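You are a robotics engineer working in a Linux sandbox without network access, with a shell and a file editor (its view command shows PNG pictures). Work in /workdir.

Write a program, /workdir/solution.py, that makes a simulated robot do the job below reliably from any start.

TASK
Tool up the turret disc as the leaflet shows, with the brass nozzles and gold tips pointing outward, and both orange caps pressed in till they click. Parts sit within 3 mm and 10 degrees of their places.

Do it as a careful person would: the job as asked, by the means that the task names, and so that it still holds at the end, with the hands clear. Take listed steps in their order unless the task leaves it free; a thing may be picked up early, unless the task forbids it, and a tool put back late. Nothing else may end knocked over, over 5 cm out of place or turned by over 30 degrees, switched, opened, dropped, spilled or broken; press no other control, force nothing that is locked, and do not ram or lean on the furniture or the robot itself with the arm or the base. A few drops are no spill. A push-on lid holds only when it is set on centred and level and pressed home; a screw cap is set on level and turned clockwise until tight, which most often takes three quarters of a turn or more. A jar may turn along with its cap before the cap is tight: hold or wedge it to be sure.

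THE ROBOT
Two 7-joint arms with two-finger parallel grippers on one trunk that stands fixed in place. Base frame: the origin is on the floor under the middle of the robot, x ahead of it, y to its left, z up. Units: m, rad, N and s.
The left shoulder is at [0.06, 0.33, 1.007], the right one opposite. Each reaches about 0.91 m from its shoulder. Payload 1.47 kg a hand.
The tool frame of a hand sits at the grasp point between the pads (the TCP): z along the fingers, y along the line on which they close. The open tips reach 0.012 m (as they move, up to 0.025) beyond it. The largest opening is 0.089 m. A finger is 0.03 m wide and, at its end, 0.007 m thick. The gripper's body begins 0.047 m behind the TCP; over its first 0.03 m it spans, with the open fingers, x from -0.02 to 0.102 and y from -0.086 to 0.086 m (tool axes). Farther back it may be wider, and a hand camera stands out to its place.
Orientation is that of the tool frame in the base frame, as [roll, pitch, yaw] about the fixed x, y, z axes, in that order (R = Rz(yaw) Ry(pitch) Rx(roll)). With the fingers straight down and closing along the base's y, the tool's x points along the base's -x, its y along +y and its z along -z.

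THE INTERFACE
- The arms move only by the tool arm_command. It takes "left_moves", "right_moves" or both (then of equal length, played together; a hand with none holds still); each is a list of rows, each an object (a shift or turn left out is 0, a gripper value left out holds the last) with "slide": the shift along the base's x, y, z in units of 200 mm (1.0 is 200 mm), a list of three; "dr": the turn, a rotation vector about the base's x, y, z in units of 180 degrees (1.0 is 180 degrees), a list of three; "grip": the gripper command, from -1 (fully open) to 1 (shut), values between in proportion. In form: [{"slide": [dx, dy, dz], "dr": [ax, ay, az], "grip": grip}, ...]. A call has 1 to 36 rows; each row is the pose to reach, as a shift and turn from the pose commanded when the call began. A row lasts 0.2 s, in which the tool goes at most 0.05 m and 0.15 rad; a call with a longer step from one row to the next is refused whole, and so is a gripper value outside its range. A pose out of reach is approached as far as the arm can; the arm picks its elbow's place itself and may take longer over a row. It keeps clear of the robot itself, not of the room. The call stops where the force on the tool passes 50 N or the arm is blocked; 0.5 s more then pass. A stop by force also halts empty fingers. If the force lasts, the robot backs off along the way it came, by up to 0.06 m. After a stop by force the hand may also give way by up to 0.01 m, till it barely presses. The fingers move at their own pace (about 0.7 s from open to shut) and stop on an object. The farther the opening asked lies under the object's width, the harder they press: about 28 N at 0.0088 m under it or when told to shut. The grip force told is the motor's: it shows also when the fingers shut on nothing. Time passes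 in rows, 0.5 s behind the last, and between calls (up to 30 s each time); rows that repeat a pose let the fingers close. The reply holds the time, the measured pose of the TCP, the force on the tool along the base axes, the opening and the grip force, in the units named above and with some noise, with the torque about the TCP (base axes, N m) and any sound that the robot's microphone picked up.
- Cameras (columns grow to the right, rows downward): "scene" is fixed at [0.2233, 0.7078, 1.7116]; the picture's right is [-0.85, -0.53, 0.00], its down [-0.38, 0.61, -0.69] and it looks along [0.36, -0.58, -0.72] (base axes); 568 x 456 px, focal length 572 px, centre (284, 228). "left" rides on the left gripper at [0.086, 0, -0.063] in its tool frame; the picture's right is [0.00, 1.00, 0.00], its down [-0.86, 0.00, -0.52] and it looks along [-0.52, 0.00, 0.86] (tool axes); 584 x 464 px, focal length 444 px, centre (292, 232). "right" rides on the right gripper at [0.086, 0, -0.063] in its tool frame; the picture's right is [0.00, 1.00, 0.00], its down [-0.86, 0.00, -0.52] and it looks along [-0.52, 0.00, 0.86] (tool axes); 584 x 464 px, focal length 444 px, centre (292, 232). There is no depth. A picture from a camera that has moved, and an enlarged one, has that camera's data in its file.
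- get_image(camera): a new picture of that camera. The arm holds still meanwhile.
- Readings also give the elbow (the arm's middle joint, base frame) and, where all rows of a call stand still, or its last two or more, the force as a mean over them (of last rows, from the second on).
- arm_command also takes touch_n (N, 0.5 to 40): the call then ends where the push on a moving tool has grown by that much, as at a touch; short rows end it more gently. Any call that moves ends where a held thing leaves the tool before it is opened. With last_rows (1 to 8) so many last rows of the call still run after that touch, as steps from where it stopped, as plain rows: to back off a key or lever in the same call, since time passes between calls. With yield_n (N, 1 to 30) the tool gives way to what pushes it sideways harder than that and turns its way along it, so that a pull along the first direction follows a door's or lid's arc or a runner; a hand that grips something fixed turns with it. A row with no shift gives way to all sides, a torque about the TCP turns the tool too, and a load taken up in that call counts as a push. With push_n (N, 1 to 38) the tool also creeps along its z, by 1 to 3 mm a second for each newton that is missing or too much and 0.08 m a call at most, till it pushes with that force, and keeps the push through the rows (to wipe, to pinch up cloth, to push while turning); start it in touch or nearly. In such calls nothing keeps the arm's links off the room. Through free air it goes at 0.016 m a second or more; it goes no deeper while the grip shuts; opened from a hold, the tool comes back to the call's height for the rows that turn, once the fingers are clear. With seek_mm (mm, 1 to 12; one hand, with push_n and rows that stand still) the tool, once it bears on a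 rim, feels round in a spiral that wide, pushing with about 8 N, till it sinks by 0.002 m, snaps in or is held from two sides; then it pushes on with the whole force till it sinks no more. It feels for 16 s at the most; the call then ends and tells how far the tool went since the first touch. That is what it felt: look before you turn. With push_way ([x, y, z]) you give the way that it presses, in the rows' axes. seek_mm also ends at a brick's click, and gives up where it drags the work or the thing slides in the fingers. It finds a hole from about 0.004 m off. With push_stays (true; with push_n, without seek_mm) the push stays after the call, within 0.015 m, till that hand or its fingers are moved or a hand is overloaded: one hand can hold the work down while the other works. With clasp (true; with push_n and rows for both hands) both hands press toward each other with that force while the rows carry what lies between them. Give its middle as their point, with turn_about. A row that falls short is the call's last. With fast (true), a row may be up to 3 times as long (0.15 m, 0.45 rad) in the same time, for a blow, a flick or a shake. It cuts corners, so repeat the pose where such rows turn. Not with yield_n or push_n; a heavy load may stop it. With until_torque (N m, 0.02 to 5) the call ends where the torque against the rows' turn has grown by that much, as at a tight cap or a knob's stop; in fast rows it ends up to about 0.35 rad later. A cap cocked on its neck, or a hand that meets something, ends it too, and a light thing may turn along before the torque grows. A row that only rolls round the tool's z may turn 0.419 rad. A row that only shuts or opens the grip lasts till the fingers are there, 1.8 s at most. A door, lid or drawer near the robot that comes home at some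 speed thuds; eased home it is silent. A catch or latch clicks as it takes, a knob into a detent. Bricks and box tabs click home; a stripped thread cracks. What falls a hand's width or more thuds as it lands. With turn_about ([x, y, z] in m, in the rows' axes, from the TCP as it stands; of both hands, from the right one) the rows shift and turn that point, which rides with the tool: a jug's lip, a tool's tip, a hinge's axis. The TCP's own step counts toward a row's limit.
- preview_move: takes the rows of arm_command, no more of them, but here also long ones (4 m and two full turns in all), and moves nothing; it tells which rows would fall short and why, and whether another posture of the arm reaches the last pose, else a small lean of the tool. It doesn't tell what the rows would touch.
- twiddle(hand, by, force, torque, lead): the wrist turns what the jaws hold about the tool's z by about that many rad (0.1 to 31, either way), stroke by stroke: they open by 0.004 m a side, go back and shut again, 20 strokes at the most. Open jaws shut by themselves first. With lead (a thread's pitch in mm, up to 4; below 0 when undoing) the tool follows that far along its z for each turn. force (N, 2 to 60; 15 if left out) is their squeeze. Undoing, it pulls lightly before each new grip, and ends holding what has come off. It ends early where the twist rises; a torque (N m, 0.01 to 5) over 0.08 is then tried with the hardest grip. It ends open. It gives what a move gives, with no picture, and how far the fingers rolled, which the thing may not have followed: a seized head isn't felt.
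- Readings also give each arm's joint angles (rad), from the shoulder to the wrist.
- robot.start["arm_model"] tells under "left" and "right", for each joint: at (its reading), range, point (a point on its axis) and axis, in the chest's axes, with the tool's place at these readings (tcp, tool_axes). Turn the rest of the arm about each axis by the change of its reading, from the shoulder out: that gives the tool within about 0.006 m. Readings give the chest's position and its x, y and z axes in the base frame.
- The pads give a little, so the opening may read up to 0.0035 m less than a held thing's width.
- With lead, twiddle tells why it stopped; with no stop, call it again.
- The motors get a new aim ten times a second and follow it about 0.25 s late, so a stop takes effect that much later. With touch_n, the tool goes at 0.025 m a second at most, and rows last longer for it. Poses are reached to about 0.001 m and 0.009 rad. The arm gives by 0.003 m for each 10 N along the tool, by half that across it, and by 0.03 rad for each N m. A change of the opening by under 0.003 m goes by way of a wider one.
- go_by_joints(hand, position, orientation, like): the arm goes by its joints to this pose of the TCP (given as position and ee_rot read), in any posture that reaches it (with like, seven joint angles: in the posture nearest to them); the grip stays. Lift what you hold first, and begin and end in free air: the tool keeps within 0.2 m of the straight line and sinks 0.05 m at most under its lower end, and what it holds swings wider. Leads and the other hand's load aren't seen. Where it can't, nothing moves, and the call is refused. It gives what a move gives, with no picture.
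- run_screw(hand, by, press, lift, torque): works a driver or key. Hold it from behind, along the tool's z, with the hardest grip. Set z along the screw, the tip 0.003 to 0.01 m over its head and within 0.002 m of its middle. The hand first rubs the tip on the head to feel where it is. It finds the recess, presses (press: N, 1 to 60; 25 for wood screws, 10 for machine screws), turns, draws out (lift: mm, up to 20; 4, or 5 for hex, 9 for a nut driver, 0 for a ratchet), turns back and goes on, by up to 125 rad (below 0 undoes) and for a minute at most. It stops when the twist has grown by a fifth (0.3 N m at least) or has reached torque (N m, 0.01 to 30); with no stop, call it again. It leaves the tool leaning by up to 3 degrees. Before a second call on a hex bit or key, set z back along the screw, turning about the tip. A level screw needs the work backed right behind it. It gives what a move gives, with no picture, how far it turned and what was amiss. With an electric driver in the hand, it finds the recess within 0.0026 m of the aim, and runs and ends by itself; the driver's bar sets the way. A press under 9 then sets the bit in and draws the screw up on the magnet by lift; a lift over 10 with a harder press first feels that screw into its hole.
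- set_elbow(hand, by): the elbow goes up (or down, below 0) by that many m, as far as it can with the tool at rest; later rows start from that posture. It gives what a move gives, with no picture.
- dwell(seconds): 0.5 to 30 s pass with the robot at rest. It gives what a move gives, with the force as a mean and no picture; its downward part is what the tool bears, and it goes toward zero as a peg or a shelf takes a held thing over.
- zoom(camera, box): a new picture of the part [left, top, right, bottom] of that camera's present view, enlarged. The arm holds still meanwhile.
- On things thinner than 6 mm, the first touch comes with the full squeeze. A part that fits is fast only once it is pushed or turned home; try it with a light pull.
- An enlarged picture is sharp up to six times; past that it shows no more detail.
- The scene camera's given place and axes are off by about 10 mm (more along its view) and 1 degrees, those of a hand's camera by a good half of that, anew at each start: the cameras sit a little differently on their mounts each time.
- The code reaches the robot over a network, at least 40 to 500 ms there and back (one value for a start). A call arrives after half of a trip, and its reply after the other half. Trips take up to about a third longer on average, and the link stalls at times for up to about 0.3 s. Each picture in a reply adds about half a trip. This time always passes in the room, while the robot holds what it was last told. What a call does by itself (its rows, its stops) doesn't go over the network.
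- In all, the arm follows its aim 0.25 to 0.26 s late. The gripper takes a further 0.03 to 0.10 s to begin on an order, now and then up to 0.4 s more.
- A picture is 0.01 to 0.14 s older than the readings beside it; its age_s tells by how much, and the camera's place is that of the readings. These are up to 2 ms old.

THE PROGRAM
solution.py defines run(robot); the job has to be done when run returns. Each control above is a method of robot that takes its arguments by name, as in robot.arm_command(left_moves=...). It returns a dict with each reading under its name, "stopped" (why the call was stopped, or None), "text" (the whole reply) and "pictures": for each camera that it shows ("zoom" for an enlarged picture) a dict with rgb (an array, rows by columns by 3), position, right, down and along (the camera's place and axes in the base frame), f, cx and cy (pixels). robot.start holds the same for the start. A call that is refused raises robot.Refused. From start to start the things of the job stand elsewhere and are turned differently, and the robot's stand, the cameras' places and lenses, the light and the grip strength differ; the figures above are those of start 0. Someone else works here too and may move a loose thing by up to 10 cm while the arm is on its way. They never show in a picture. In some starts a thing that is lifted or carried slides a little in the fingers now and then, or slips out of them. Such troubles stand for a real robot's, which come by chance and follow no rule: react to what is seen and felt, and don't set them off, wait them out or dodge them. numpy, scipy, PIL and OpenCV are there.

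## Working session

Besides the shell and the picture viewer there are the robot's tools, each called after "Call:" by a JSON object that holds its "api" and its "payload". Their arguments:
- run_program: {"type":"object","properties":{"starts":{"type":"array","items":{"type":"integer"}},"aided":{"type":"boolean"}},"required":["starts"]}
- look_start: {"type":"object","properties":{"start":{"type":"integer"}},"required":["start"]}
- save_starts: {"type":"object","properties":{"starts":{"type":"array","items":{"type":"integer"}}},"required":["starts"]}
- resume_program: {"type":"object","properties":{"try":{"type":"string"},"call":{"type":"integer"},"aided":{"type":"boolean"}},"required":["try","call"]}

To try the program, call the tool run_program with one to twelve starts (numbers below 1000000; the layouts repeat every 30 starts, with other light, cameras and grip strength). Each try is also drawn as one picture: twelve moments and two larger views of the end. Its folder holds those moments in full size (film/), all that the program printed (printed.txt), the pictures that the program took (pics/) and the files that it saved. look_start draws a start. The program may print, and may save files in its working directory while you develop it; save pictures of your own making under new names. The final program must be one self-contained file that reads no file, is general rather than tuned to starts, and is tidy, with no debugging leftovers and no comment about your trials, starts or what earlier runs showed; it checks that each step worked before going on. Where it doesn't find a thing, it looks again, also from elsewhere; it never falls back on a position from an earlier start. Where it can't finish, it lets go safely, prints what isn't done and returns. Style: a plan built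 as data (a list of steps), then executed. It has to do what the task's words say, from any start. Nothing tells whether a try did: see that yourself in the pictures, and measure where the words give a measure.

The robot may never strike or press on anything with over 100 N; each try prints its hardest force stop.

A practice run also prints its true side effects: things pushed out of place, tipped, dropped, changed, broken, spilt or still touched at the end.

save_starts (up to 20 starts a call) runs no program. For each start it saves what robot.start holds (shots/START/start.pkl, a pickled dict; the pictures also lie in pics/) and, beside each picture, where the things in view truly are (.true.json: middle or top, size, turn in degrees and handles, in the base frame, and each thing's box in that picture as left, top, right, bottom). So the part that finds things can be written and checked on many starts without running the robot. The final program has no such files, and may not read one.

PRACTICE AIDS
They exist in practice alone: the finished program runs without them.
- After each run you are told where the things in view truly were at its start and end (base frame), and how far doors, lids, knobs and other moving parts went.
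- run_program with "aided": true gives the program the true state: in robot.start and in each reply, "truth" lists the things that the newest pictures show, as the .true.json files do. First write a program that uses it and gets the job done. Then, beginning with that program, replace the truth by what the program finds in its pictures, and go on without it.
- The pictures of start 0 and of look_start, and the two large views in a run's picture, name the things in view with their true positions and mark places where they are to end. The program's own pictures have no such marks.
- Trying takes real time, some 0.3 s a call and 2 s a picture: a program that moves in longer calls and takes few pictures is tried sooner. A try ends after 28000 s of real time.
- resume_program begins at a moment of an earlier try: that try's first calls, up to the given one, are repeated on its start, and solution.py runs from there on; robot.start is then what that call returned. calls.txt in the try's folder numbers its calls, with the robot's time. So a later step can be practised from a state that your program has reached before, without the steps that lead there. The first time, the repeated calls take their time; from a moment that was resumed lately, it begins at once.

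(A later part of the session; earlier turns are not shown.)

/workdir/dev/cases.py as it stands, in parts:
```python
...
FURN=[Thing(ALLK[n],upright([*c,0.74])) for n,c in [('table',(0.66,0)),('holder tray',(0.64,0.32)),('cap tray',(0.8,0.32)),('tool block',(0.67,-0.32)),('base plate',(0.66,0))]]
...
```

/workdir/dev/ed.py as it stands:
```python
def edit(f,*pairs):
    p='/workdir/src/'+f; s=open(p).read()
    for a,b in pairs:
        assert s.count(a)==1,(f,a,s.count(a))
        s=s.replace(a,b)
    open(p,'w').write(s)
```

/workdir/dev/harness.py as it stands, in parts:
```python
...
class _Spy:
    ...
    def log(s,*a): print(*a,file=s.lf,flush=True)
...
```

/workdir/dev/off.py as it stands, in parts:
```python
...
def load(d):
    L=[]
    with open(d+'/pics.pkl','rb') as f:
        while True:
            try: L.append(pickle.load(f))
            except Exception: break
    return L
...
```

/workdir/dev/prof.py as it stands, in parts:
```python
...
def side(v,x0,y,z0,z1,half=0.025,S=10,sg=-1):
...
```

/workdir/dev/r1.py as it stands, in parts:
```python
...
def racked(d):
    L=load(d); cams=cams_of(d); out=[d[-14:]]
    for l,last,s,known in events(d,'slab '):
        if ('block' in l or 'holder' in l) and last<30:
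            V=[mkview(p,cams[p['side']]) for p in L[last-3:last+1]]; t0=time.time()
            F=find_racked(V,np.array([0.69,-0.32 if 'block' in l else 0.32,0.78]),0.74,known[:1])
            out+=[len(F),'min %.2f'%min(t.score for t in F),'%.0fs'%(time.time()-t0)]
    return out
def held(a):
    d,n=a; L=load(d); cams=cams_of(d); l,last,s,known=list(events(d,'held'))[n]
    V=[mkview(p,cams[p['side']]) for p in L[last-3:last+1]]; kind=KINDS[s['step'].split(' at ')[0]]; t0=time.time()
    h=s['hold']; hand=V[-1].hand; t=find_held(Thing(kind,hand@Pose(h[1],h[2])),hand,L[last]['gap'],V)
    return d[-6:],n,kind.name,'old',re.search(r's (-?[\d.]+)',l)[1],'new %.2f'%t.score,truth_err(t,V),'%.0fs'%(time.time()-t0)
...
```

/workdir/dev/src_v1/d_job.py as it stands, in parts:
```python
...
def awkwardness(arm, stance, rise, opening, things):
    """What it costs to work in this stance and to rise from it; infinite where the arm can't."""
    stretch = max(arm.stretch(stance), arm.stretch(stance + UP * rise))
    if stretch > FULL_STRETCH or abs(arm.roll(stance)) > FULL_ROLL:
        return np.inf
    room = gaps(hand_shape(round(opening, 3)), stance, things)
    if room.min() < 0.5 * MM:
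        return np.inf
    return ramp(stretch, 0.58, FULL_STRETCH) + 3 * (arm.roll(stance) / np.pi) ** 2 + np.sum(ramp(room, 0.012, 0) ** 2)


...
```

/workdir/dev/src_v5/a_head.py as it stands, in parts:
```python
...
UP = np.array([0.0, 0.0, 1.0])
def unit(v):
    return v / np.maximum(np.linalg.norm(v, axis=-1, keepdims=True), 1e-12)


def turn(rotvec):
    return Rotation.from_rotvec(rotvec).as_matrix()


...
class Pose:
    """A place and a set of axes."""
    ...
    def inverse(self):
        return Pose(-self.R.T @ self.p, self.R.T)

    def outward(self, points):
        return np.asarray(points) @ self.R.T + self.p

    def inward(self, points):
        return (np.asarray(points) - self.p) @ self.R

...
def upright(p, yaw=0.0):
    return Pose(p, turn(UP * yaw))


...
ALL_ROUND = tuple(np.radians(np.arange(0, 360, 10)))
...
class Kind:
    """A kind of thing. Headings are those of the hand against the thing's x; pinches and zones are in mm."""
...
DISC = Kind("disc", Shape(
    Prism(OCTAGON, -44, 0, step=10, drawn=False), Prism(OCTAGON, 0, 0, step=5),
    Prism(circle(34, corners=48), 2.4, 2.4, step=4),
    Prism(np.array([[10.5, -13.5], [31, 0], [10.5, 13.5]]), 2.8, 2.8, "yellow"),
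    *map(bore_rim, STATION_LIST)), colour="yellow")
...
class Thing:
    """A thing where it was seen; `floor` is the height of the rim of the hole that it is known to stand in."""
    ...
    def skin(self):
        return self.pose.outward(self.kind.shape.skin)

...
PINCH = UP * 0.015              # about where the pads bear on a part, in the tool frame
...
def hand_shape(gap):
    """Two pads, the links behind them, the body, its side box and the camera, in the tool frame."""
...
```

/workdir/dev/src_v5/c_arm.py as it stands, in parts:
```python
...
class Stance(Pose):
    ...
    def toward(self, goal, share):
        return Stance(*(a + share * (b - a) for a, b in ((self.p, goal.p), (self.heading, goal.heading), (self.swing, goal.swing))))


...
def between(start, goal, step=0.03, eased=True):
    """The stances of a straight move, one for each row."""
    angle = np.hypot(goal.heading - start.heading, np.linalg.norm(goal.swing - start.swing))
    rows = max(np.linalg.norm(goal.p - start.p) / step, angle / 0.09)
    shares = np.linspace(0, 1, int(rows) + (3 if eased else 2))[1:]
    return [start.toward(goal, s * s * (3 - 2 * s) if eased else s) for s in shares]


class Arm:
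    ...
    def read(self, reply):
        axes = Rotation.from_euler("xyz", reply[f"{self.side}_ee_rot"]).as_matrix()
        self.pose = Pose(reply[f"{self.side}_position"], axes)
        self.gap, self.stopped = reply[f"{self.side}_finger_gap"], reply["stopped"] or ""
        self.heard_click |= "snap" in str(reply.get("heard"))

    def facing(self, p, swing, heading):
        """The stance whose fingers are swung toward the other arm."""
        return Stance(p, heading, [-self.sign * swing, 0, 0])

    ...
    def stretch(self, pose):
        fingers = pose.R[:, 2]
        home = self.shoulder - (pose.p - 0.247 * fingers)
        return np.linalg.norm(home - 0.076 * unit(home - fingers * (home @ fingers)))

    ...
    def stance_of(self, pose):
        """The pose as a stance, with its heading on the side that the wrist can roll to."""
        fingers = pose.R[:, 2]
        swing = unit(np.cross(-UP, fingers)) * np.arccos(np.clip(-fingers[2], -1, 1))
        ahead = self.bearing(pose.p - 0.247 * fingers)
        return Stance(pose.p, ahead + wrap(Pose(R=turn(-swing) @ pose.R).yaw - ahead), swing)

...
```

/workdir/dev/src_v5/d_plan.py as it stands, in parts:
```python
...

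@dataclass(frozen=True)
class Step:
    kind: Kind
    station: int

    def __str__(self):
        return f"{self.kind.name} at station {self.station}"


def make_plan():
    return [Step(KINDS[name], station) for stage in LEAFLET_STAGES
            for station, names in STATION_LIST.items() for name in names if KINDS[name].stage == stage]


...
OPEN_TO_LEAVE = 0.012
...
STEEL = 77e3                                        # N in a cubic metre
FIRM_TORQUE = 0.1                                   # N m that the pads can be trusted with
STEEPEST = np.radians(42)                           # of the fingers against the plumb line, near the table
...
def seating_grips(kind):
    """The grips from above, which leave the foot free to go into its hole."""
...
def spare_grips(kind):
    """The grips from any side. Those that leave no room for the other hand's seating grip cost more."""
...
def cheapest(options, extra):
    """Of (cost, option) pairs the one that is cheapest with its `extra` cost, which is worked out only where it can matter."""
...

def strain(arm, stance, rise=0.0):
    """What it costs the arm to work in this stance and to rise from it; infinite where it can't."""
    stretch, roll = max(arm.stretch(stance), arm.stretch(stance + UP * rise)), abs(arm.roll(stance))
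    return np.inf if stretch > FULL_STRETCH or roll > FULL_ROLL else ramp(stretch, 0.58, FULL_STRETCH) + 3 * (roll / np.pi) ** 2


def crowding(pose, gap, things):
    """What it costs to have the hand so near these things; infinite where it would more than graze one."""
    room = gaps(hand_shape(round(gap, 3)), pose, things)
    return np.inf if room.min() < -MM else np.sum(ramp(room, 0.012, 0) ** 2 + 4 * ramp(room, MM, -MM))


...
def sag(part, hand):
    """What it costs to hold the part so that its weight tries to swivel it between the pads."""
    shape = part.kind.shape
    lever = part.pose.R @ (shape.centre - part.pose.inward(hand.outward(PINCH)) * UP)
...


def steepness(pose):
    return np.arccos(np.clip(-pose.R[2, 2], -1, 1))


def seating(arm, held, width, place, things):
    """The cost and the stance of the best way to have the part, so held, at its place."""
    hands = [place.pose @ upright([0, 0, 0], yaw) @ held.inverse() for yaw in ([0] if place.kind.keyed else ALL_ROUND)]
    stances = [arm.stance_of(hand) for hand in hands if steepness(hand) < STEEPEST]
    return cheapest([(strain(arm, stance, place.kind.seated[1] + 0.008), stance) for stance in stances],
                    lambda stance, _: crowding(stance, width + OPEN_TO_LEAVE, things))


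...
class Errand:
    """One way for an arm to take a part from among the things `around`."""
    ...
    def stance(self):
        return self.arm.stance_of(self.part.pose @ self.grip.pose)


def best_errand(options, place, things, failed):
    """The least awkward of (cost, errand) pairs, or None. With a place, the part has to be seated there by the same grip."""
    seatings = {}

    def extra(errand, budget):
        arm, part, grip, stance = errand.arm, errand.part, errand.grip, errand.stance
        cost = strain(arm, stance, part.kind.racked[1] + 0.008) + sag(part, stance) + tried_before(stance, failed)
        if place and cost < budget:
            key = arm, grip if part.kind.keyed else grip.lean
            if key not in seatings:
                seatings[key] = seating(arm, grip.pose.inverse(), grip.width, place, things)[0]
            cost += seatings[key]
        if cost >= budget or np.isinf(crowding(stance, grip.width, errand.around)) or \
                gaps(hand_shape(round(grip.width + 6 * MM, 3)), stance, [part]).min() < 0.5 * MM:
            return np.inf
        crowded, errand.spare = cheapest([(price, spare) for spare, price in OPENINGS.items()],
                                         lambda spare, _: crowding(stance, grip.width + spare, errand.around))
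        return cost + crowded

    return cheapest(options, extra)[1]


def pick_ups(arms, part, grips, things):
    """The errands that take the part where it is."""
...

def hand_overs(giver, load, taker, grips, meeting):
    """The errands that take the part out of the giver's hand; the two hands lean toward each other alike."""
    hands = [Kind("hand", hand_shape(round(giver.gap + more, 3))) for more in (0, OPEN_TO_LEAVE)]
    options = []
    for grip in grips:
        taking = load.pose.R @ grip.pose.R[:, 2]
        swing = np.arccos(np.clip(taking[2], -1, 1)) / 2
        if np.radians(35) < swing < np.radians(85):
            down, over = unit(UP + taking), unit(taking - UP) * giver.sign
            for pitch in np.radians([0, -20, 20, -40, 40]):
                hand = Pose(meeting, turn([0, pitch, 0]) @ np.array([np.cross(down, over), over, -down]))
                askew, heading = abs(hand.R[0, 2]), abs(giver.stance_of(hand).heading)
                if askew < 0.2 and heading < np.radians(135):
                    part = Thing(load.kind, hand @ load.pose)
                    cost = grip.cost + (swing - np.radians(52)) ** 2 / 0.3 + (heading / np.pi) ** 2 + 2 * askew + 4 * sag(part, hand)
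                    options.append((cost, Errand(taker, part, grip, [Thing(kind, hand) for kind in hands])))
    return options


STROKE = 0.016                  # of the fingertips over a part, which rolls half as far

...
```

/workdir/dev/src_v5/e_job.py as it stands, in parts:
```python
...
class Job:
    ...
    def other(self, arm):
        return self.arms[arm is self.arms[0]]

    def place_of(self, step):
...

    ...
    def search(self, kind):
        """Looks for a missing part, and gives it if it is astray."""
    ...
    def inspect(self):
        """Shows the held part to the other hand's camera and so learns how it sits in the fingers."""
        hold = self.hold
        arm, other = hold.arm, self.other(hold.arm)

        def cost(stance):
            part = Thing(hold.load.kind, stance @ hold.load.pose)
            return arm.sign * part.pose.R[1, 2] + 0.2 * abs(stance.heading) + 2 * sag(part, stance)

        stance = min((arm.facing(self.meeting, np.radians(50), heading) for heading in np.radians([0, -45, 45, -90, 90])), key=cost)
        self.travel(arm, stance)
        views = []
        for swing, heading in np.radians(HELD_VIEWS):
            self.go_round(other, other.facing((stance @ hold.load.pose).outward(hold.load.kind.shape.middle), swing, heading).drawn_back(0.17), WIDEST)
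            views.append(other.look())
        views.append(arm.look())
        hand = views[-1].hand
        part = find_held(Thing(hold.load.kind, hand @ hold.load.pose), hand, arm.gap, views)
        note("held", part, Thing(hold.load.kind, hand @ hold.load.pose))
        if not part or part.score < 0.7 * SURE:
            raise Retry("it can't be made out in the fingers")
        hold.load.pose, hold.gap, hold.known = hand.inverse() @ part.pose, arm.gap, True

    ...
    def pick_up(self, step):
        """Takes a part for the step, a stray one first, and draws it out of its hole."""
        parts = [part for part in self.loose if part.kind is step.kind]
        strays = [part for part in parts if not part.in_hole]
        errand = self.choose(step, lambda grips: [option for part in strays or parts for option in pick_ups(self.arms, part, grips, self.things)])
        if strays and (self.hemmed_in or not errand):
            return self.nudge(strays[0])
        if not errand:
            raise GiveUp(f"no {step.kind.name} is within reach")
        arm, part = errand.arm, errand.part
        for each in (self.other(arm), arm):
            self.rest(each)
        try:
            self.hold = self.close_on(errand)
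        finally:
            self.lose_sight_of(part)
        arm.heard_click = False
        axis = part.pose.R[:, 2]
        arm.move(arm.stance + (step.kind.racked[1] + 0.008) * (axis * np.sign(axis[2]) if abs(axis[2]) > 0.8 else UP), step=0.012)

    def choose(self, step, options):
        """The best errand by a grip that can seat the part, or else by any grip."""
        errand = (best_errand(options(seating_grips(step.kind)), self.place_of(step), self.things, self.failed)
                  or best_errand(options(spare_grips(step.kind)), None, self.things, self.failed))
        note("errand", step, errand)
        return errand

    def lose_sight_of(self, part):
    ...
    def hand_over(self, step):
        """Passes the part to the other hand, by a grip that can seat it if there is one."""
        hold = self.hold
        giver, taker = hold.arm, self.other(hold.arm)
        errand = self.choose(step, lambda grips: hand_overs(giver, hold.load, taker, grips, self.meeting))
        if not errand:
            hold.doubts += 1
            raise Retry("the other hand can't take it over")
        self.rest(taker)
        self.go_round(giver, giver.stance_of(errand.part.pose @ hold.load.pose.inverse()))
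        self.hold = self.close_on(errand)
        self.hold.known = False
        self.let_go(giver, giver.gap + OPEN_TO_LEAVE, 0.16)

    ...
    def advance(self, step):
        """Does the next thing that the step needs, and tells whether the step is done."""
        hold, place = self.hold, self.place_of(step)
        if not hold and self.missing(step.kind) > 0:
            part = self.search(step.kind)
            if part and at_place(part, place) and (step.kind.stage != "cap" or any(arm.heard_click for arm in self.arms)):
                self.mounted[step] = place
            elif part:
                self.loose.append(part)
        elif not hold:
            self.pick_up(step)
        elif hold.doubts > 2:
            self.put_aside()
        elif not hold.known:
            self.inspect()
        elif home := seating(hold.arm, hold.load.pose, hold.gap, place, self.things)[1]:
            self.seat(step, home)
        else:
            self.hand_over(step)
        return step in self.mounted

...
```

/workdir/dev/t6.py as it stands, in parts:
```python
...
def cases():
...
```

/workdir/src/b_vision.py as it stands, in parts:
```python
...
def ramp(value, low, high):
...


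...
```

```bash
cd /workdir; export OMP_NUM_THREADS=1; cat > dev/u6.py <<'EOF'
"""Offline: chains of hand-overs for a holder from random lying poses."""
exec(open('/workdir/dev/cases.py').read())
if len(sys.argv)>2: exec(open(sys.argv[2]).read())
def note(*a): pass
class Fake:
    start=pickle.load(open(sorted(glob.glob('/workdir/shots/*/start.pkl'))[0],'rb'))
def torque(part,hand):
    shape=part.kind.shape; lever=part.pose.R@(shape.centre-part.pose.inward(hand.outward(PINCH))*UP)
    return abs(STEEL*shape.volume*(np.cross(lever,UP)@hand.R[:,1]))
def one(seed):
    rng=np.random.default_rng(seed); job=Job(Fake); t0=time.time()
    job.disc=Thing(DISC,upright([0.66,0,0.796],np.pi)); job.fixtures={t.kind:t for t in FURN}
    step=[s for s in make_plan() if s.kind.stage=='holder'][seed%6]; kind=step.kind
    tilt=np.radians(rng.choice([90,90,90,105,178,25])); spin=rng.integers(4)*np.pi/2 if 'square' in kind.name else rng.uniform(-3,3)
    R=turn(UP*rng.uniform(-np.pi,np.pi))@turn([0,tilt,0])@turn(UP*spin)
    p=np.array([rng.uniform(0.6,0.7),rng.choice([0.32,0.5]),0]); part=Thing(kind,Pose(p-R@kind.shape.centre,R))
    part.pose=part.pose+UP*((0.78 if p[1]<0.4 else 0.74)-part.skin[:,2].min()); job.loose=[part]
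    e=job.choose(step,lambda grips:pick_ups(job.arms,part,grips,job.things)); job.loose=[]
    out='%d %s tilt %.0f'%(seed,kind.name[:6],np.degrees(tilt)); worst=0
    for n in range(6):
        if not e: return out+' NONE',n,worst
        arm,ld=e.arm,Thing(kind,e.grip.pose.inverse()); out+=' > %s w%.0f a%.0f'%(arm.side[0],e.grip.width*1e3,np.degrees(e.grip.lean)); arm.gap=e.grip.width
        if seating(arm,ld.pose,e.grip.width,job.place_of(step),job.things)[1]: return out+' SEAT %.0fs'%(time.time()-t0),n,worst
        def cost(stance):
            part=Thing(kind,stance@ld.pose); return arm.sign*part.pose.R[1,2]+0.2*abs(stance.heading)+2*sag(part,stance)
        arm.stance=min((arm.facing(job.meeting,np.radians(50),h) for h in np.radians([0,-45,45,-90,90])),key=cost)
        e=job.choose(step,lambda grips:hand_overs(arm,ld,job.other(arm),grips,job.meeting))
        if e:
            g=arm.stance_of(e.part.pose@ld.pose.inverse()); T=max(torque(Thing(kind,s@ld.pose),s) for s in between(arm.stance,g)); worst=max(worst,T)
            out+=' [T %.3f h %.0f/%.0f s %.0f x %.2f]'%(T,np.degrees(g.heading),np.degrees(e.stance.heading),np.degrees(steepness(g)),g.R[0,2])
    return out+' LOOP',9,worst
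with mp.Pool(2) as P:
    R=[]
    for r in P.imap(one,range(int(sys.argv[1]))):
        R.append(r[1:])
        if r[1]!=1 or r[2]>0.1 or 'NONE' in r[0]: print(r[0],flush=True)
R=np.array(R); print(np.bincount(R[:,0].astype(int)),'T>0.125:',(R[:,1]>0.125).sum())
EOF
time timeout 570 python dev/u6.py 60
```

```text
0 round  tilt 25 > l w44 a10 SEAT 0s
2 round  tilt 25 > l w44 a15 SEAT 0s
4 round  tilt 178 > l w19 a180 [T 0.120 h 135/-55 s 84 x 0.08] > r w44 a15 SEAT 3s
7 square tilt 25 > l w40 a15 SEAT 0s
13 square tilt 25 > l w44 a10 SEAT 0s
15 square tilt 25 > l w40 a15 SEAT 0s
18 round  tilt 25 > l w44 a10 SEAT 0s
20 round  tilt 25 > l w44 a15 SEAT 0s
26 round  tilt 25 > l w44 a15 SEAT 0s
27 square tilt 90 > l w40 a75 [T 0.008 h 90/0 s 52 x -0.00] > r w19 a180 [T 0.000 h 0/-90 s 45 x 0.00] > l w40 a-90 [T 0.018 h -76/19 s 48 x 0.00] > r w19 a-165 [T 0.191 h -132/60 s 76 x 0.00] > l w40 a20 SEAT 44s
29 square tilt 25 > l w40 a20 SEAT 0s
32 round  tilt 25 > l w44 a20 SEAT 0s
33 square tilt 25 > l w44 a30 [T 0.008 h 90/0 s 75 x -0.00] > r w19 a180 [T 0.166 h 123/57 s 80 x 0.14] > l w40 a25 SEAT 18s
39 square tilt 25 > l w40 a15 [T 0.012 h 38/1 s 85 x -0.03] > r w19 a165 [T 0.188 h 131/91 s 72 x 0.11] > l w40 a25 SEAT 21s
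44 round  tilt 178 > l w19 a180 [T 0.117 h -130/-90 s 78 x 0.00] > r w44 a25 SEAT 1s
45 square tilt 25 > l w40 a30 [T 0.024 h 90/10 s 75 x -0.00] > r w19 a180 [T 0.172 h -135/55 s 84 x 0.08] > l w40 a15 SEAT 19s
52 round  tilt 25 > l w44 a20 SEAT 0s
55 square tilt 25 > l w44 a10 SEAT 0s
56 round  tilt 90 > l w44 a-90 [T 0.003 h -90/-0 s 45 x 0.00] > r w19 a180 [T 0.028 h 15/125 s 84 x -0.08] > l w44 a15 SEAT 40s
57 square tilt 90 > l w40 a90 [T 0.008 h 90/0 s 45 x -0.00] > r w19 a180 [T 0.000 h 0/-90 s 45 x 0.00] > l w40 a-90 [T 0.018 h -76/19 s 48 x 0.00] > r w19 a-165 [T 0.191 h -132/60 s 76 x 0.00] > l w40 a20 SEAT 39s
[12 42  4  0  2] T>0.125: 5
real	2m5.695s
user	4m6.825s
sys	0m1.034s
```

```bash
cd /workdir; export OMP_NUM_THREADS=1; cat > /tmp/e.py <<'EOF'
exec(open('/workdir/dev/ed.py').read())
s=open('/workdir/src/d_plan.py').read()
a=s.index('def hand_overs'); b=s.index('STROKE = ')
s=s[:a]+'''PITCHES = turn(np.outer(np.radians(range(-165, 181, 15)), [0, 1, 0]))


def meeting_axes(giver, taking):
    """The giver's axes in which both hands lean toward each other alike; `taking` is the taker's z in the giver's frame."""
    down, over = unit(UP + taking), unit(taking - UP) * giver.sign
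    axes = PITCHES @ np.array([np.cross(down, over), over, -down])
    return axes[(np.abs(axes[:, 0, 2]) < 0.25) & (axes[:, 2, 2] < 0.05)]


def hand_overs(giver, load, taker, grips, meeting):
    """The errands that take the part out of the giver's hand."""
    hands = [Kind("hand", hand_shape(round(giver.gap + more, 3))) for more in (0, OPEN_TO_LEAVE)]

    @cache
    def showings(taking):
        found = []
        for stance in (giver.stance_of(Pose(meeting, axes)) for axes in meeting_axes(giver, np.array(taking))):
            on_the_way = [giver.stance.toward(stance, share) for share in (0.5, 0.75, 1)]
            worst = max(sag(Thing(load.kind, hand @ load.pose), hand) for hand in on_the_way)
            if abs(stance.heading) < np.radians(135) and worst < 1:
                lean = (steepness(stance) - np.radians(52)) ** 2 / 0.3
                found.append((lean + (stance.heading / np.pi) ** 2 + 2 * abs(stance.R[0, 2]) + 6 * worst, stance))
        return found

    options = []
    for grip in grips:
        taking = load.pose.R @ grip.pose.R[:, 2]
        for cost, hand in showings(tuple(taking.round(6))) if np.cos(np.radians(178)) < taking[2] < np.cos(np.radians(70)) else ():
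            errand = Errand(taker, Thing(load.kind, hand @ load.pose), grip, [Thing(kind, hand) for kind in hands])
            options.append((grip.cost + cost, errand))
    return options


'''+s[b:]
open('/workdir/src/d_plan.py','w').write(s)
edit('d_plan.py',('FIRM_TORQUE = 0.1                                   # N m that the pads can be trusted with','FIRM_TORQUE = 0.125                                 # N m that the pads can be trusted with'),
('cost = strain(arm, stance, part.kind.racked[1] + 0.008) + sag(part, stance)','cost = strain(arm, stance, part.kind.racked[1] + 0.008) + 1.5 * sag(part, stance)'))
edit('e_job.py',('2 * sag(part, stance)','3 * sag(part, stance)'))
EOF
python /tmp/e.py; sed -i 's/+2\*sag/+3*sag/' dev/u6.py; time timeout 570 python dev/u6.py 120 | grep -v -E "tilt 25 > l w4. a[0-9]+ SEAT"
```

```text
27 square tilt 90 > l w40 a75 [T 0.008 h 90/0 s 53 x 0.00] > r w19 a180 [T 0.000 h -0/-90 s 45 x 0.00] > l w40 a-90 [T 0.018 h -76/19 s 48 x 0.00] > r w19 a-165 [T 0.110 h -48/-24 s 90 x 0.21] > l w40 a15 SEAT 13s
33 square tilt 25 > l w44 a30 [T 0.008 h 90/0 s 75 x 0.00] > r w19 a180 [T 0.008 h 10/170 s 90 x -0.17] > l w40 a20 SEAT 4s
39 square tilt 25 > l w40 a15 [T 0.009 h 29/0 s 86 x -0.02] > r w19 a165 [T 0.089 h 44/167 s 86 x -0.24] > l w40 a15 SEAT 11s
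45 square tilt 25 > l w40 a30 [T 0.024 h 90/10 s 75 x -0.00] > r w19 a180 [T 0.023 h 10/-90 s 45 x -0.00] > l w40 a-90 [T 0.018 h -90/0 s 45 x 0.00] > r w19 a180 [T 0.000 h -0/-90 s 45 x 0.00] > l w40 a-90 [T 0.018 h -76/19 s 48 x 0.00] > r w19 a-165 [T 0.110 h -48/-24 s 90 x 0.21] LOOP
56 round  tilt 90 > l w44 a-90 [T 0.003 h -90/0 s 45 x 0.00] > r w19 a180 [T 0.028 h 18/142 s 85 x -0.15] > l w44 a20 SEAT 6s
57 square tilt 90 > l w40 a90 [T 0.008 h 90/0 s 45 x 0.00] > r w19 a180 [T 0.000 h -0/-90 s 45 x 0.00] > l w40 a-90 [T 0.018 h -76/19 s 48 x 0.00] > r w19 a-165 [T 0.110 h -48/-24 s 90 x 0.21] > l w40 a15 SEAT 11s
63 square tilt 90 > l w40 a-105 [T 0.010 h -50/44 s 60 x -0.00] > r w19 a-120 [T 0.032 h 44/-50 s 60 x -0.00] > l w40 a-105 [T 0.032 h -50/44 s 60 x -0.00] > r w19 a-120 [T 0.032 h 44/-50 s 60 x -0.00] > l w40 a-105 [T 0.032 h -50/44 s 60 x -0.00] > r w19 a-120 [T 0.032 h 44/-50 s 60 x -0.00] LOOP
69 square tilt 90 > l w40 a90 [T 0.008 h 90/0 s 45 x 0.00] > r w19 a180 [T 0.000 h -0/-90 s 45 x 0.00] > l w40 a-90 [T 0.018 h -76/19 s 48 x 0.00] > r w19 a-165 [T 0.110 h -48/-24 s 90 x 0.21] > l w40 a15 SEAT 11s
71 square tilt 25 > l w44 a30 [T 0.007 h 90/0 s 75 x 0.00] > r w19 a180 [T 0.006 h -7/8 s 90 x 0.13] > l w40 a15 SEAT 4s
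74 round  tilt 90 > l w44 a90 [T 0.003 h 90/0 s 45 x 0.00] > r w19 a180 [T 0.002 h -6/36 s 86 x 0.11] > l w44 a15 SEAT 6s
75 square tilt 105 > l w40 a-120 [T 0.011 h -83/81 s 52 x -0.00] > r w19 a-135 [T 0.026 h -19/-170 s 87 x 0.21] > l w40 a20 SEAT 17s
87 square tilt 105 > l w40 a90 [T 0.008 h 90/0 s 45 x 0.00] > r w19 a180 [T 0.000 h -0/-90 s 45 x 0.00] > l w40 a-90 [T 0.018 h -76/19 s 48 x 0.00] > r w19 a-165 [T 0.110 h -48/-24 s 90 x 0.21] > l w40 a15 SEAT 17s
92 round  tilt 90 > l w44 a75 [T 0.000 h 90/0 s 53 x 0.00] > r w19 a180 [T 0.052 h -24/-26 s 92 x 0.08] > l w44 a10 SEAT 10s
99 square tilt 25 > l w40 a30 [T 0.009 h 90/0 s 75 x -0.00] > r w19 a180 [T 0.000 h -0/-90 s 45 x 0.00] > l w40 a-90 [T 0.008 h -90/0 s 45 x 0.00] > r w19 a180 [T 0.000 h -0/-90 s 45 x 0.00] > l w40 a-90 [T 0.008 h -90/0 s 45 x 0.00] > r w19 a180 [T 0.000 h -0/-90 s 45 x 0.00] LOOP
105 square tilt 90 > l w40 a-105 [T 0.010 h -50/44 s 60 x -0.00] > r w19 a-120 [T 0.032 h 44/-50 s 60 x -0.00] > l w40 a-105 [T 0.032 h -50/44 s 60 x -0.00] > r w19 a-120 [T 0.032 h 44/-50 s 60 x -0.00] > l w40 a-105 [T 0.032 h -50/44 s 60 x -0.00] > r w19 a-120 [T 0.032 h 44/-50 s 60 x -0.00] LOOP
110 round  tilt 105 > l w44 a90 [T 0.003 h 90/0 s 45 x 0.00] > r w19 a180 [T 0.002 h -6/36 s 86 x 0.11] > l w44 a15 SEAT 10s
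111 square tilt 90 > l w40 a-105 [T 0.009 h -50/44 s 60 x 0.00] > r w19 a-120 [T 0.124 h -46/-166 s 72 x 0.18] > l w40 a25 SEAT 16s
[18 85  9  0  4  0  0  0  0  4] T>0.125: 0
real	4m9.621s
user	8m12.039s
sys	0m1.440s
```

```bash
cd /workdir; export OMP_NUM_THREADS=1; python - <<'EOF'
import pickle,glob,re,numpy as np
s=pickle.load(open(sorted(glob.glob('/workdir/shots/*/start.pkl'))[0],'rb'))
m=s['arm_model']
for side in ('left','right'):
    a=m[side]
    print(side, type(a))
    J=a['joints'] if isinstance(a,dict) and 'joints' in a else a
    print(J if side=='left' else [j['range'] for j in J] if isinstance(J,list) else '')
for d in ('runs/028_start76','runs/028_start78','runs/028_start91'):
    L=open(d+'/log.txt').read().split('\n')
    for i,l in enumerate(L):
        if l.startswith('errand') and re.search(r' lean (8\d)',l):
            k=next(j for j in range(i,len(L)) if L[j].startswith('hover'))
            mv=[x for x in L[i:k] if 'arm_co' in x]
            last={}
            for x in mv: last[x.split()[3]]=re.search(r'q \[.*?\]',x)[0]
            print(re.search(r'(left|right).*glean \S+',l)[0][-36:],last)
EOF
```

```text
left <class 'dict'>
{'at': [-0.93427, -0.26721, 0.14067, 2.12564, 0.03857, 1.2809, 2.33211], 'range': [[-3.05433, 3.05433], [-2.02458, 2.05949], [-3.05433, 3.05433], [-0.05236, 3.15905], [-3.05433, 3.05433], [-1.65806, 3.10669], [-3.05433, 3.05433]], 'point': [[0.06, 0.33, 0.0], [0.06, 0.33, 0.0], [0.014, 0.2678, 0.2826], [0.0497, 0.3037, 0.2963], [0.2936, 0.5553, 0.2726], [0.2936, 0.5553, 0.2726], [0.346, 0.6103, 0.1756]], 'axis': [[0.0, 0.0, -1.0], [-0.8042, 0.5944, 0.0], [0.1569, 0.2123, -0.9645], [-0.7158, 0.6974, 0.037], [-0.6611, -0.6937, 0.2859], [-0.7239, 0.6899, 0.0001], [0.0, -0.0001, 1.0]], 'slides': [False, False, False, False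, False, False, False], 'tcp': [0.346, 0.6103, 0.0258], 'tool_axes': [[-1.0, 0.0, 0.0], [0.0, 1.0, 0.0001], [0.0, 0.0001, -1.0]]}
right <class 'dict'>

] tilt 78 head -170 lean 81 glean 20 {'l': 'q [-1.22, 1.09, 1.5, 1.74, 0.36, 1.08, -3.04]', 'r': 'q [-0.17, 0.47, 0.44, 1.69, 1.38, 1.19, -2.86]'}
72] tilt 98 head 93 lean 83 glean 15 {'l': 'q [-0.35, 0.48, 0.12, 1.6, 1.3, 1.69, 1.09]', 'r': 'q [-0.22, 0.49, 0.51, 1.7, 1.39, 1.18, 1.77]'}
] tilt 73 head -147 lean 84 glean 20 {'l': 'q [-0.34, 0.55, 0.12, 1.52, 1.28, 1.77, -3.02]', 'r': 'q [-0.52, 0.73, 0.96, 1.63, 1.06, 1.06, -2.31]'}
83] tilt 94 head 57 lean 82 glean 15 {'l': 'q [-0.33, 0.4, 0.1, 1.7, 1.31, 1.64, 0.39]', 'r': 'q [-0.26, 0.45, 0.56, 1.75, 1.42, 1.1, 1.54]'}
66] tilt 88 head 28 lean 82 glean 15 {'l': 'q [-0.28, 0.4, 0.05, 1.69, 1.34, 1.64, -0.1]', 'r': 'q [-0.25, 0.46, 0.56, 1.74, 1.42, 1.11, 1.66]'}
556] tilt 84 head 9 lean 83 glean 15 {'l': 'q [-0.27, 0.35, 0.03, 1.78, 1.38, 1.62, -0.52]', 'r': 'q [-0.3, 0.44, 0.62, 1.79, 1.46, 1.05, 1.24]'}
8] tilt 96 head 3 lean 85 glean -165 {'r': 'q [-0.3, 0.42, 0.07, 1.72, 1.35, 1.68, -0.67]', 'l': 'q [-0.3, 0.5, 0.6, 1.74, 1.42, 1.14, -1.37]'}
 ] tilt 74 head -25 lean 81 glean 20 {'l': 'q [-0.32, 0.48, 0.09, 1.54, 1.29, 1.7, -0.92]', 'r': 'q [-0.03, 0.45, 0.27, 1.69, 1.45, 1.25, 1.68]'}
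2] tilt 109 head 92 lean 84 glean 25 {'l': 'q [-0.36, 0.61, 0.16, 1.46, 1.24, 1.76, 1.18]', 'r': 'q [-0.27, 0.58, 0.59, 1.6, 1.27, 1.24, -2.57]'}
1] tilt 108 head 80 lean 83 glean 25 {'l': 'q [-0.35, 0.55, 0.14, 1.54, 1.27, 1.71, 0.9]', 'r': 'q [-0.56, 0.72, 1.01, 1.67, 1.06, 0.99, -2.61]'}
4] tilt 77 head -17 lean 82 glean 20 {'l': 'q [-0.31, 0.48, 0.1, 1.55, 1.3, 1.69, -0.78]', 'r': 'q [-0.22, 0.49, 0.52, 1.69, 1.37, 1.17, 1.78]'}
 ] tilt 108 head 82 lean 83 glean 25 {'l': 'q [-0.34, 0.54, 0.13, 1.54, 1.27, 1.72, 0.93]', 'r': 'q [-0.56, 0.7, 1.01, 1.68, 1.07, 0.98, -2.61]'}
7] tilt 67 head -44 lean 81 glean 20 {'l': 'q [-0.26, 0.37, 0.02, 1.68, 1.34, 1.66, -1.32]', 'r': 'q [-0.25, 0.45, 0.56, 1.75, 1.41, 1.1, 1.27]'}
7] tilt 109 head 98 lean 84 glean 25 {'l': 'q [-0.34, 0.59, 0.14, 1.5, 1.26, 1.75, 1.26]', 'r': 'q [-0.52, 0.72, 0.96, 1.64, 1.07, 1.05, -2.29]'}
9] tilt 65 head -60 lean 83 glean 20 {'l': 'q [-0.21, 0.3, -0.04, 1.79, 1.4, 1.64, -1.68]', 'r': 'q [-0.29, 0.43, 0.6, 1.8, 1.48, 1.05, 0.9]'}
8] tilt 81 head -11 lean 85 glean 20 {'l': 'q [-0.31, 0.41, 0.07, 1.71, 1.38, 1.66, -0.82]', 'r': 'q [-0.27, 0.47, 0.57, 1.77, 1.48, 1.12, 1.64]'}
3] tilt 97 head -49 lean 83 glean 20 {'r': 'q [-0.29, 0.31, 0.05, 1.85, 1.38, 1.61, 0.15]', 'l': 'q [-0.41, 0.48, 0.76, 1.8, 1.42, 1.0, -0.62]'}
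6] tilt 84 head -21 lean 81 glean 15 {'r': 'q [-0.26, 0.27, 0.04, 1.85, 1.38, 1.55, -0.32]', 'l': 'q [-0.54, 0.5, 0.94, 1.82, 1.34, 0.87, 0.93]'}
34] tilt 75 head 34 lean 83 glean 15 {'r': 'q [-0.33, 0.55, 0.13, 1.48, 1.28, 1.73, -1.03]', 'l': 'q [-0.37, 0.57, 0.71, 1.66, 1.26, 1.14, 1.76]'}
] tilt 101 head -66 lean 83 glean 20 {'r': 'q [-0.34, 0.44, 0.1, 1.69, 1.33, 1.66, 0.54]', 'l': 'q [-0.77, 0.96, 1.39, 1.8, 0.77, 0.64, -2.56]'}
```

```bash
cd /workdir; export OMP_NUM_THREADS=1; cat > /tmp/e.py <<'EOF'
exec(open('/workdir/dev/ed.py').read())
edit('d_plan.py',('    return axes[(np.abs(axes[:, 0, 2]) < 0.25) & (axes[:, 2, 2] < 0.05)]','    return axes[(np.abs(axes[:, 0, 2]) < 0.25) & (axes[:, 2, 2] < 0.25)]'),
('''def steepness(pose):
    return np.arccos(np.clip(-pose.R[2, 2], -1, 1))


''',''),
('''def strain(arm''','''def steepness(pose):
    return np.arccos(np.clip(-pose.R[2, 2], -1, 1))


def strain(arm'''),
('''    stretch, roll = max(arm.stretch(stance), arm.stretch(stance + UP * rise)), abs(arm.roll(stance))
''','''    stretch = max(arm.stretch(stance), arm.stretch(stance + UP * rise))
    roll = abs(arm.roll(stance)) + 0.6 * ramp(steepness(stance), STEEPEST, np.pi / 2)
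'''))
EOF
python /tmp/e.py; time timeout 570 python dev/u6.py 180 | grep -v -E "tilt 25 > l w4. a[0-9]+ SEAT"
```

```text
27 square tilt 90 > l w40 a75 [T 0.008 h 90/0 s 53 x 0.00] > r w19 a180 [T 0.000 h -0/-90 s 97 x -0.00] > l w40 a15 SEAT 3s
33 square tilt 25 > l w44 a30 [T 0.008 h 90/0 s 75 x 0.00] > r w19 a180 [T 0.087 h 38/142 s 85 x -0.15] > l w40 a20 SEAT 6s
39 square tilt 25 > l w40 a15 [T 0.009 h 29/0 s 86 x -0.02] > r w19 a165 [T 0.082 h -14/-135 s 102 x -0.21] > l w40 a20 SEAT 11s
45 square tilt 25 > l w40 a30 [T 0.024 h 90/10 s 75 x -0.00] > r w19 a180 [T 0.016 h -7/-73 s 97 x 0.03] > l w40 a15 SEAT 8s
56 round  tilt 90 > l w44 a-90 [T 0.003 h -90/0 s 45 x 0.00] > r w19 a180 [T 0.000 h -0/-90 s 97 x -0.00] > l w44 a15 SEAT 7s
57 square tilt 90 > l w40 a90 [T 0.008 h 90/0 s 45 x 0.00] > r w19 a180 [T 0.000 h -0/-90 s 97 x -0.00] > l w40 a15 SEAT 3s
63 square tilt 90 > l w40 a-105 [T 0.010 h -50/44 s 60 x -0.00] > r w19 a-120 [T 0.032 h 44/-50 s 60 x -0.00] > l w40 a-105 [T 0.032 h -50/44 s 60 x -0.00] > r w19 a-120 [T 0.032 h 44/-50 s 60 x -0.00] > l w40 a-105 [T 0.032 h -50/44 s 60 x -0.00] > r w19 a-120 [T 0.032 h 44/-50 s 60 x -0.00] LOOP
69 square tilt 90 > l w40 a90 [T 0.008 h 90/0 s 45 x 0.00] > r w19 a180 [T 0.000 h -0/-90 s 97 x -0.00] > l w40 a15 SEAT 3s
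71 square tilt 25 > l w44 a30 [T 0.007 h 90/0 s 75 x 0.00] > r w19 a180 [T 0.006 h -7/8 s 90 x 0.13] > l w40 a15 SEAT 5s
74 round  tilt 90 > l w44 a90 [T 0.003 h 90/0 s 45 x 0.00] > r w19 a180 [T 0.002 h -6/36 s 86 x 0.11] > l w44 a15 SEAT 7s
75 square tilt 105 > l w40 a-120 [T 0.012 h -90/90 s 45 x 0.00] > r w19 a-150 [T 0.092 h -36/-144 s 86 x 0.11] > l w40 a15 SEAT 13s
87 square tilt 105 > l w40 a90 [T 0.008 h 90/0 s 45 x 0.00] > r w19 a180 [T 0.000 h -0/-90 s 97 x -0.00] > l w40 a15 SEAT 3s
92 round  tilt 90 > l w44 a75 [T 0.000 h 90/0 s 53 x 0.00] > r w19 a180 [T 0.014 h -7/-73 s 97 x 0.03] > l w44 a15 SEAT 6s
99 square tilt 25 > l w40 a30 [T 0.009 h 90/0 s 75 x -0.00] > r w19 a180 [T 0.000 h -0/-90 s 97 x -0.00] > l w40 a15 SEAT 6s
105 square tilt 90 > l w40 a-105 [T 0.010 h -50/44 s 60 x -0.00] > r w19 a-120 [T 0.032 h 44/-50 s 60 x -0.00] > l w40 a-105 [T 0.032 h -50/44 s 60 x -0.00] > r w19 a-120 [T 0.032 h 44/-50 s 60 x -0.00] > l w40 a-105 [T 0.032 h -50/44 s 60 x -0.00] > r w19 a-120 [T 0.032 h 44/-50 s 60 x -0.00] LOOP
110 round  tilt 105 > l w44 a90 [T 0.003 h 90/0 s 45 x 0.00] > r w19 a180 [T 0.002 h -6/36 s 86 x 0.11] > l w44 a15 SEAT 7s
111 square tilt 90 > l w40 a-105 [T 0.009 h -50/44 s 60 x 0.00] > r w19 a-120 [T 0.047 h 31/-42 s 66 x -0.00] > l w40 a-90 [T 0.008 h -90/0 s 45 x 0.00] > r w19 a180 [T 0.000 h 0/90 s 80 x 0.00] > l w40 a20 SEAT 35s
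123 square tilt 90 > l w40 a-105 [T 0.010 h -50/44 s 60 x -0.00] > r w19 a-120 [T 0.032 h 44/-50 s 60 x -0.00] > l w40 a-105 [T 0.032 h -50/44 s 60 x -0.00] > r w19 a-120 [T 0.032 h 44/-50 s 60 x -0.00] > l w40 a-105 [T 0.032 h -50/44 s 60 x -0.00] > r w19 a-120 [T 0.032 h 44/-50 s 60 x -0.00] LOOP
127 square tilt 105 > l w40 a-120 [T 0.008 h -90/90 s 45 x 0.00] > r w19 a-150 [T 0.027 h -15/109 s 82 x 0.25] > l w44 a15 SEAT 27s
135 square tilt 90 > l w40 a75 [T 0.008 h 90/0 s 53 x 0.00] > r w19 a180 [T 0.000 h -0/-90 s 97 x -0.00] > l w40 a15 SEAT 3s
141 square tilt 90 > l w40 a-105 [T 0.010 h -50/44 s 60 x -0.00] > r w19 a-120 [T 0.032 h 44/-50 s 60 x -0.00] > l w40 a-105 [T 0.032 h -50/44 s 60 x -0.00] > r w19 a-120 [T 0.032 h 44/-50 s 60 x -0.00] > l w40 a-105 [T 0.032 h -50/44 s 60 x -0.00] > r w19 a-120 [T 0.032 h 44/-50 s 60 x -0.00] LOOP
[ 30 129  16   0   1   0   0   0   0   4] T>0.125: 0
real	4m43.525s
user	9m18.760s
sys	0m1.561s
```

```bash
cd /workdir; export OMP_NUM_THREADS=1; cat > /tmp/e.py <<'EOF'
exec(open('/workdir/dev/ed.py').read())
s=open('/workdir/src/d_plan.py').read()
a=s.index('def hand_overs'); b=s.index('STROKE = ')
s=s[:a]+'''def hand_overs(hold, taker, grips, meeting):
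    """The errands that take the part out of the other hand."""
    giver, load = hold.arm, hold.load
    hands = [Kind("hand", hand_shape(round(hold.gap + more, 3))) for more in (0, OPEN_TO_LEAVE)]
    start = giver.facing(meeting, SHOWING, 0.0)

    @cache
    def showings(taking):
        found = []
        for stance in (giver.stance_of(Pose(meeting, axes)) for axes in meeting_axes(giver, np.array(taking))):
            on_the_way = [start.toward(stance, share) for share in (0.5, 0.75, 1)]
            worst = max(sag(Thing(load.kind, hand @ load.pose), hand) for hand in on_the_way)
            if abs(stance.heading) < np.radians(135) and worst < 1:
                awkward = (steepness(stance) - SHOWING) ** 2 / 0.3 + (stance.heading / np.pi) ** 2 + 2 * abs(stance.R[0, 2])
                found.append((awkward + 6 * worst, stance))
        return found

    return [(grip.cost + cost, Errand(taker, Thing(load.kind, hand @ load.pose), grip, [Thing(kind, hand) for kind in hands]))
            for grip in grips for cost, hand in showings(tuple(np.round(load.pose.R @ grip.pose.R[:, 2], 6)))]


def alike(one, other):
    return one.arm is other.arm and np.linalg.norm(one.grip.pose.R - other.grip.pose.R) < 0.6


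'''+s[b:]
open('/workdir/src/d_plan.py','w').write(s)
edit('d_plan.py',
('''    down, over = unit(UP + taking), unit(taking - UP) * giver.sign
    axes = PITCHES @ np.array([np.cross(down, over), over, -down])
''','''    if not np.radians(70) < np.arccos(np.clip(taking[2], -1, 1)) < np.radians(178):
        return []
    down, over = unit(UP + taking), unit(taking - UP) * giver.sign
    axes = PITCHES @ np.array([np.cross(down, over), over, -down])
'''),
('''PITCHES = turn(''','''SHOWING = np.radians(50)        # the swing of a hand that holds a part out to the other
PITCHES = turn('''),
('''def best_errand(''','''@dataclass
class Hold:
    """The part in a hand: `load` has its pose in the tool frame, which holds good while `known`."""
    arm: Arm
    load: Thing
    gap: float
    known: bool = True
    doubts: int = 0


def best_errand('''),
('''                seatings[key] = seating(arm, grip.pose.inverse(), grip.width, place, things)[0]''',
 '''                seatings[key] = seating(errand.hold, place, [thing for thing in things if thing is not part])[0]'''),
('''def seating(arm, held, width, place, things):
    """The cost and the stance of the best way to have the part, so held, at its place."""
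    hands = [place.pose @ upright([0, 0, 0], yaw) @ held.inverse() for yaw in ([0] if place.kind.keyed else ALL_ROUND)]
    stances = [arm.stance_of(hand) for hand in hands if steepness(hand) < STEEPEST]
    return cheapest([(strain(arm, stance, place.kind.seated[1] + 0.008), stance) for stance in stances],
                    lambda stance, _: crowding(stance, width + OPEN_TO_LEAVE, things))
''','''def seating(hold, place, things):
    """The cost and the stance of the best way to have the part, so held, at its place."""
    hands = [place.pose @ upright([0, 0, 0], yaw) @ hold.load.pose.inverse() for yaw in ([0] if place.kind.keyed else ALL_ROUND)]
    stances = [hold.arm.stance_of(hand) for hand in hands if steepness(hand) < STEEPEST]
    return cheapest([(strain(hold.arm, stance, place.kind.seated[1] + 0.008), stance) for stance in stances],
                    lambda stance, _: crowding(stance, hold.gap + OPEN_TO_LEAVE, things))
'''),
('''        return self.arm.stance_of(self.part.pose @ self.grip.pose)
''','''        return self.arm.stance_of(self.part.pose @ self.grip.pose)

    @property
    def hold(self):
        """The hold that is to come of it."""
        return Hold(self.arm, Thing(self.part.kind, self.grip.pose.inverse()), self.grip.width)
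'''))
edit('e_job.py',
('''@dataclass
class Hold:
    """The part in a hand: `load` has its pose in the tool frame, which holds good while `known`."""
    arm: Arm
    load: Thing
    gap: float
    known: bool
    doubts: int = 0


''',''),
('''        """The best errand by a grip that can seat the part, or else by any grip."""
        errand = (best_errand(options(seating_grips(step.kind)), self.place_of(step), self.things, self.failed)
                  or best_errand(options(spare_grips(step.kind)), None, self.things, self.failed))
        note("errand", step, errand)
        return errand
''','''        """The best errand by a grip that can seat the part, or else by one that lets the other hand get such a grip, or by any."""
        place, grips = self.place_of(step), seating_grips(step.kind)
        if errand := best_errand(options(grips), place, self.things, self.failed):
            return errand
        spare, dead_ends = options(spare_grips(step.kind)), []
        while len(dead_ends) < 6 and (errand := best_errand(spare, None, self.things, self.failed)):
            others = [thing for thing in self.things if thing is not errand.part]
            if best_errand(hand_overs(errand.hold, self.other(errand.arm), grips, self.meeting), place, others, ()):
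                return errand
            dead_ends.append(errand)
            spare = [option for option in spare if not alike(option[1], errand)]
        return next(iter(dead_ends), None)
'''),
('''        if strays and (self.hemmed_in or not errand):''','''        note("errand", step, errand)
        if strays and (self.hemmed_in or not errand):'''),
('''hand_overs(giver, hold.load, taker, grips, self.meeting))
''','''hand_overs(hold, taker, grips, self.meeting))
        note("errand", step, errand)
'''),
('arm.facing(self.meeting, np.radians(50), heading)','arm.facing(self.meeting, SHOWING, heading)'),
('seating(hold.arm, hold.load.pose, hold.gap, place, self.things)','seating(hold, place, self.things)'))
EOF
python /tmp/e.py; sed -i 's/seating(arm,ld.pose,e.grip.width,/seating(e.hold,/; s/hand_overs(arm,ld,job.other(arm)/hand_overs(e.hold,job.other(arm)/' dev/u6.py; time timeout 575 python dev/u6.py 144 | grep -v -E "tilt 25 > l w4. a[0-9]+ SEAT"
```

```text
33 square tilt 25 > l w44 a30 [T 0.008 h 90/0 s 75 x 0.00] > r w19 a180 [T 0.087 h 38/142 s 85 x -0.15] > l w40 a20 SEAT 7s
39 square tilt 25 > l w40 a15 [T 0.009 h 29/0 s 86 x -0.02] > r w19 a165 [T 0.082 h -14/-135 s 102 x -0.21] > l w40 a20 SEAT 14s
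45 square tilt 25 > l w40 a30 [T 0.024 h 90/10 s 75 x -0.00] > r w19 a180 [T 0.016 h -7/-73 s 97 x 0.03] > l w40 a15 SEAT 10s
56 round  tilt 90 > l w44 a-90 [T 0.003 h -90/0 s 45 x 0.00] > r w19 a180 [T 0.000 h -0/-90 s 97 x -0.00] > l w44 a15 SEAT 22s
71 square tilt 25 > l w44 a30 [T 0.007 h 90/0 s 75 x 0.00] > r w19 a180 [T 0.006 h -7/8 s 90 x 0.13] > l w40 a15 SEAT 9s
74 round  tilt 90 > l w44 a90 [T 0.003 h 90/0 s 45 x 0.00] > r w19 a180 [T 0.002 h -6/36 s 86 x 0.11] > l w44 a15 SEAT 20s
75 square tilt 105 > l w40 a-120 [T 0.012 h -90/90 s 45 x 0.00] > r w19 a-150 [T 0.092 h -36/-144 s 86 x 0.11] > l w40 a15 SEAT 19s
99 square tilt 25 > l w40 a30 [T 0.009 h 90/0 s 75 x -0.00] > r w19 a180 [T 0.000 h -0/-90 s 97 x -0.00] > l w40 a15 SEAT 10s
111 square tilt 90 > l w40 a-105 [T 0.011 h -79/42 s 42 x -0.00] > r w19 a-165 [T 0.034 h 5/128 s 81 x -0.00] > l w40 a25 SEAT 18s
[ 23 112   9] T>0.125: 0
real	3m41.887s
user	7m17.196s
sys	0m0.986s
```

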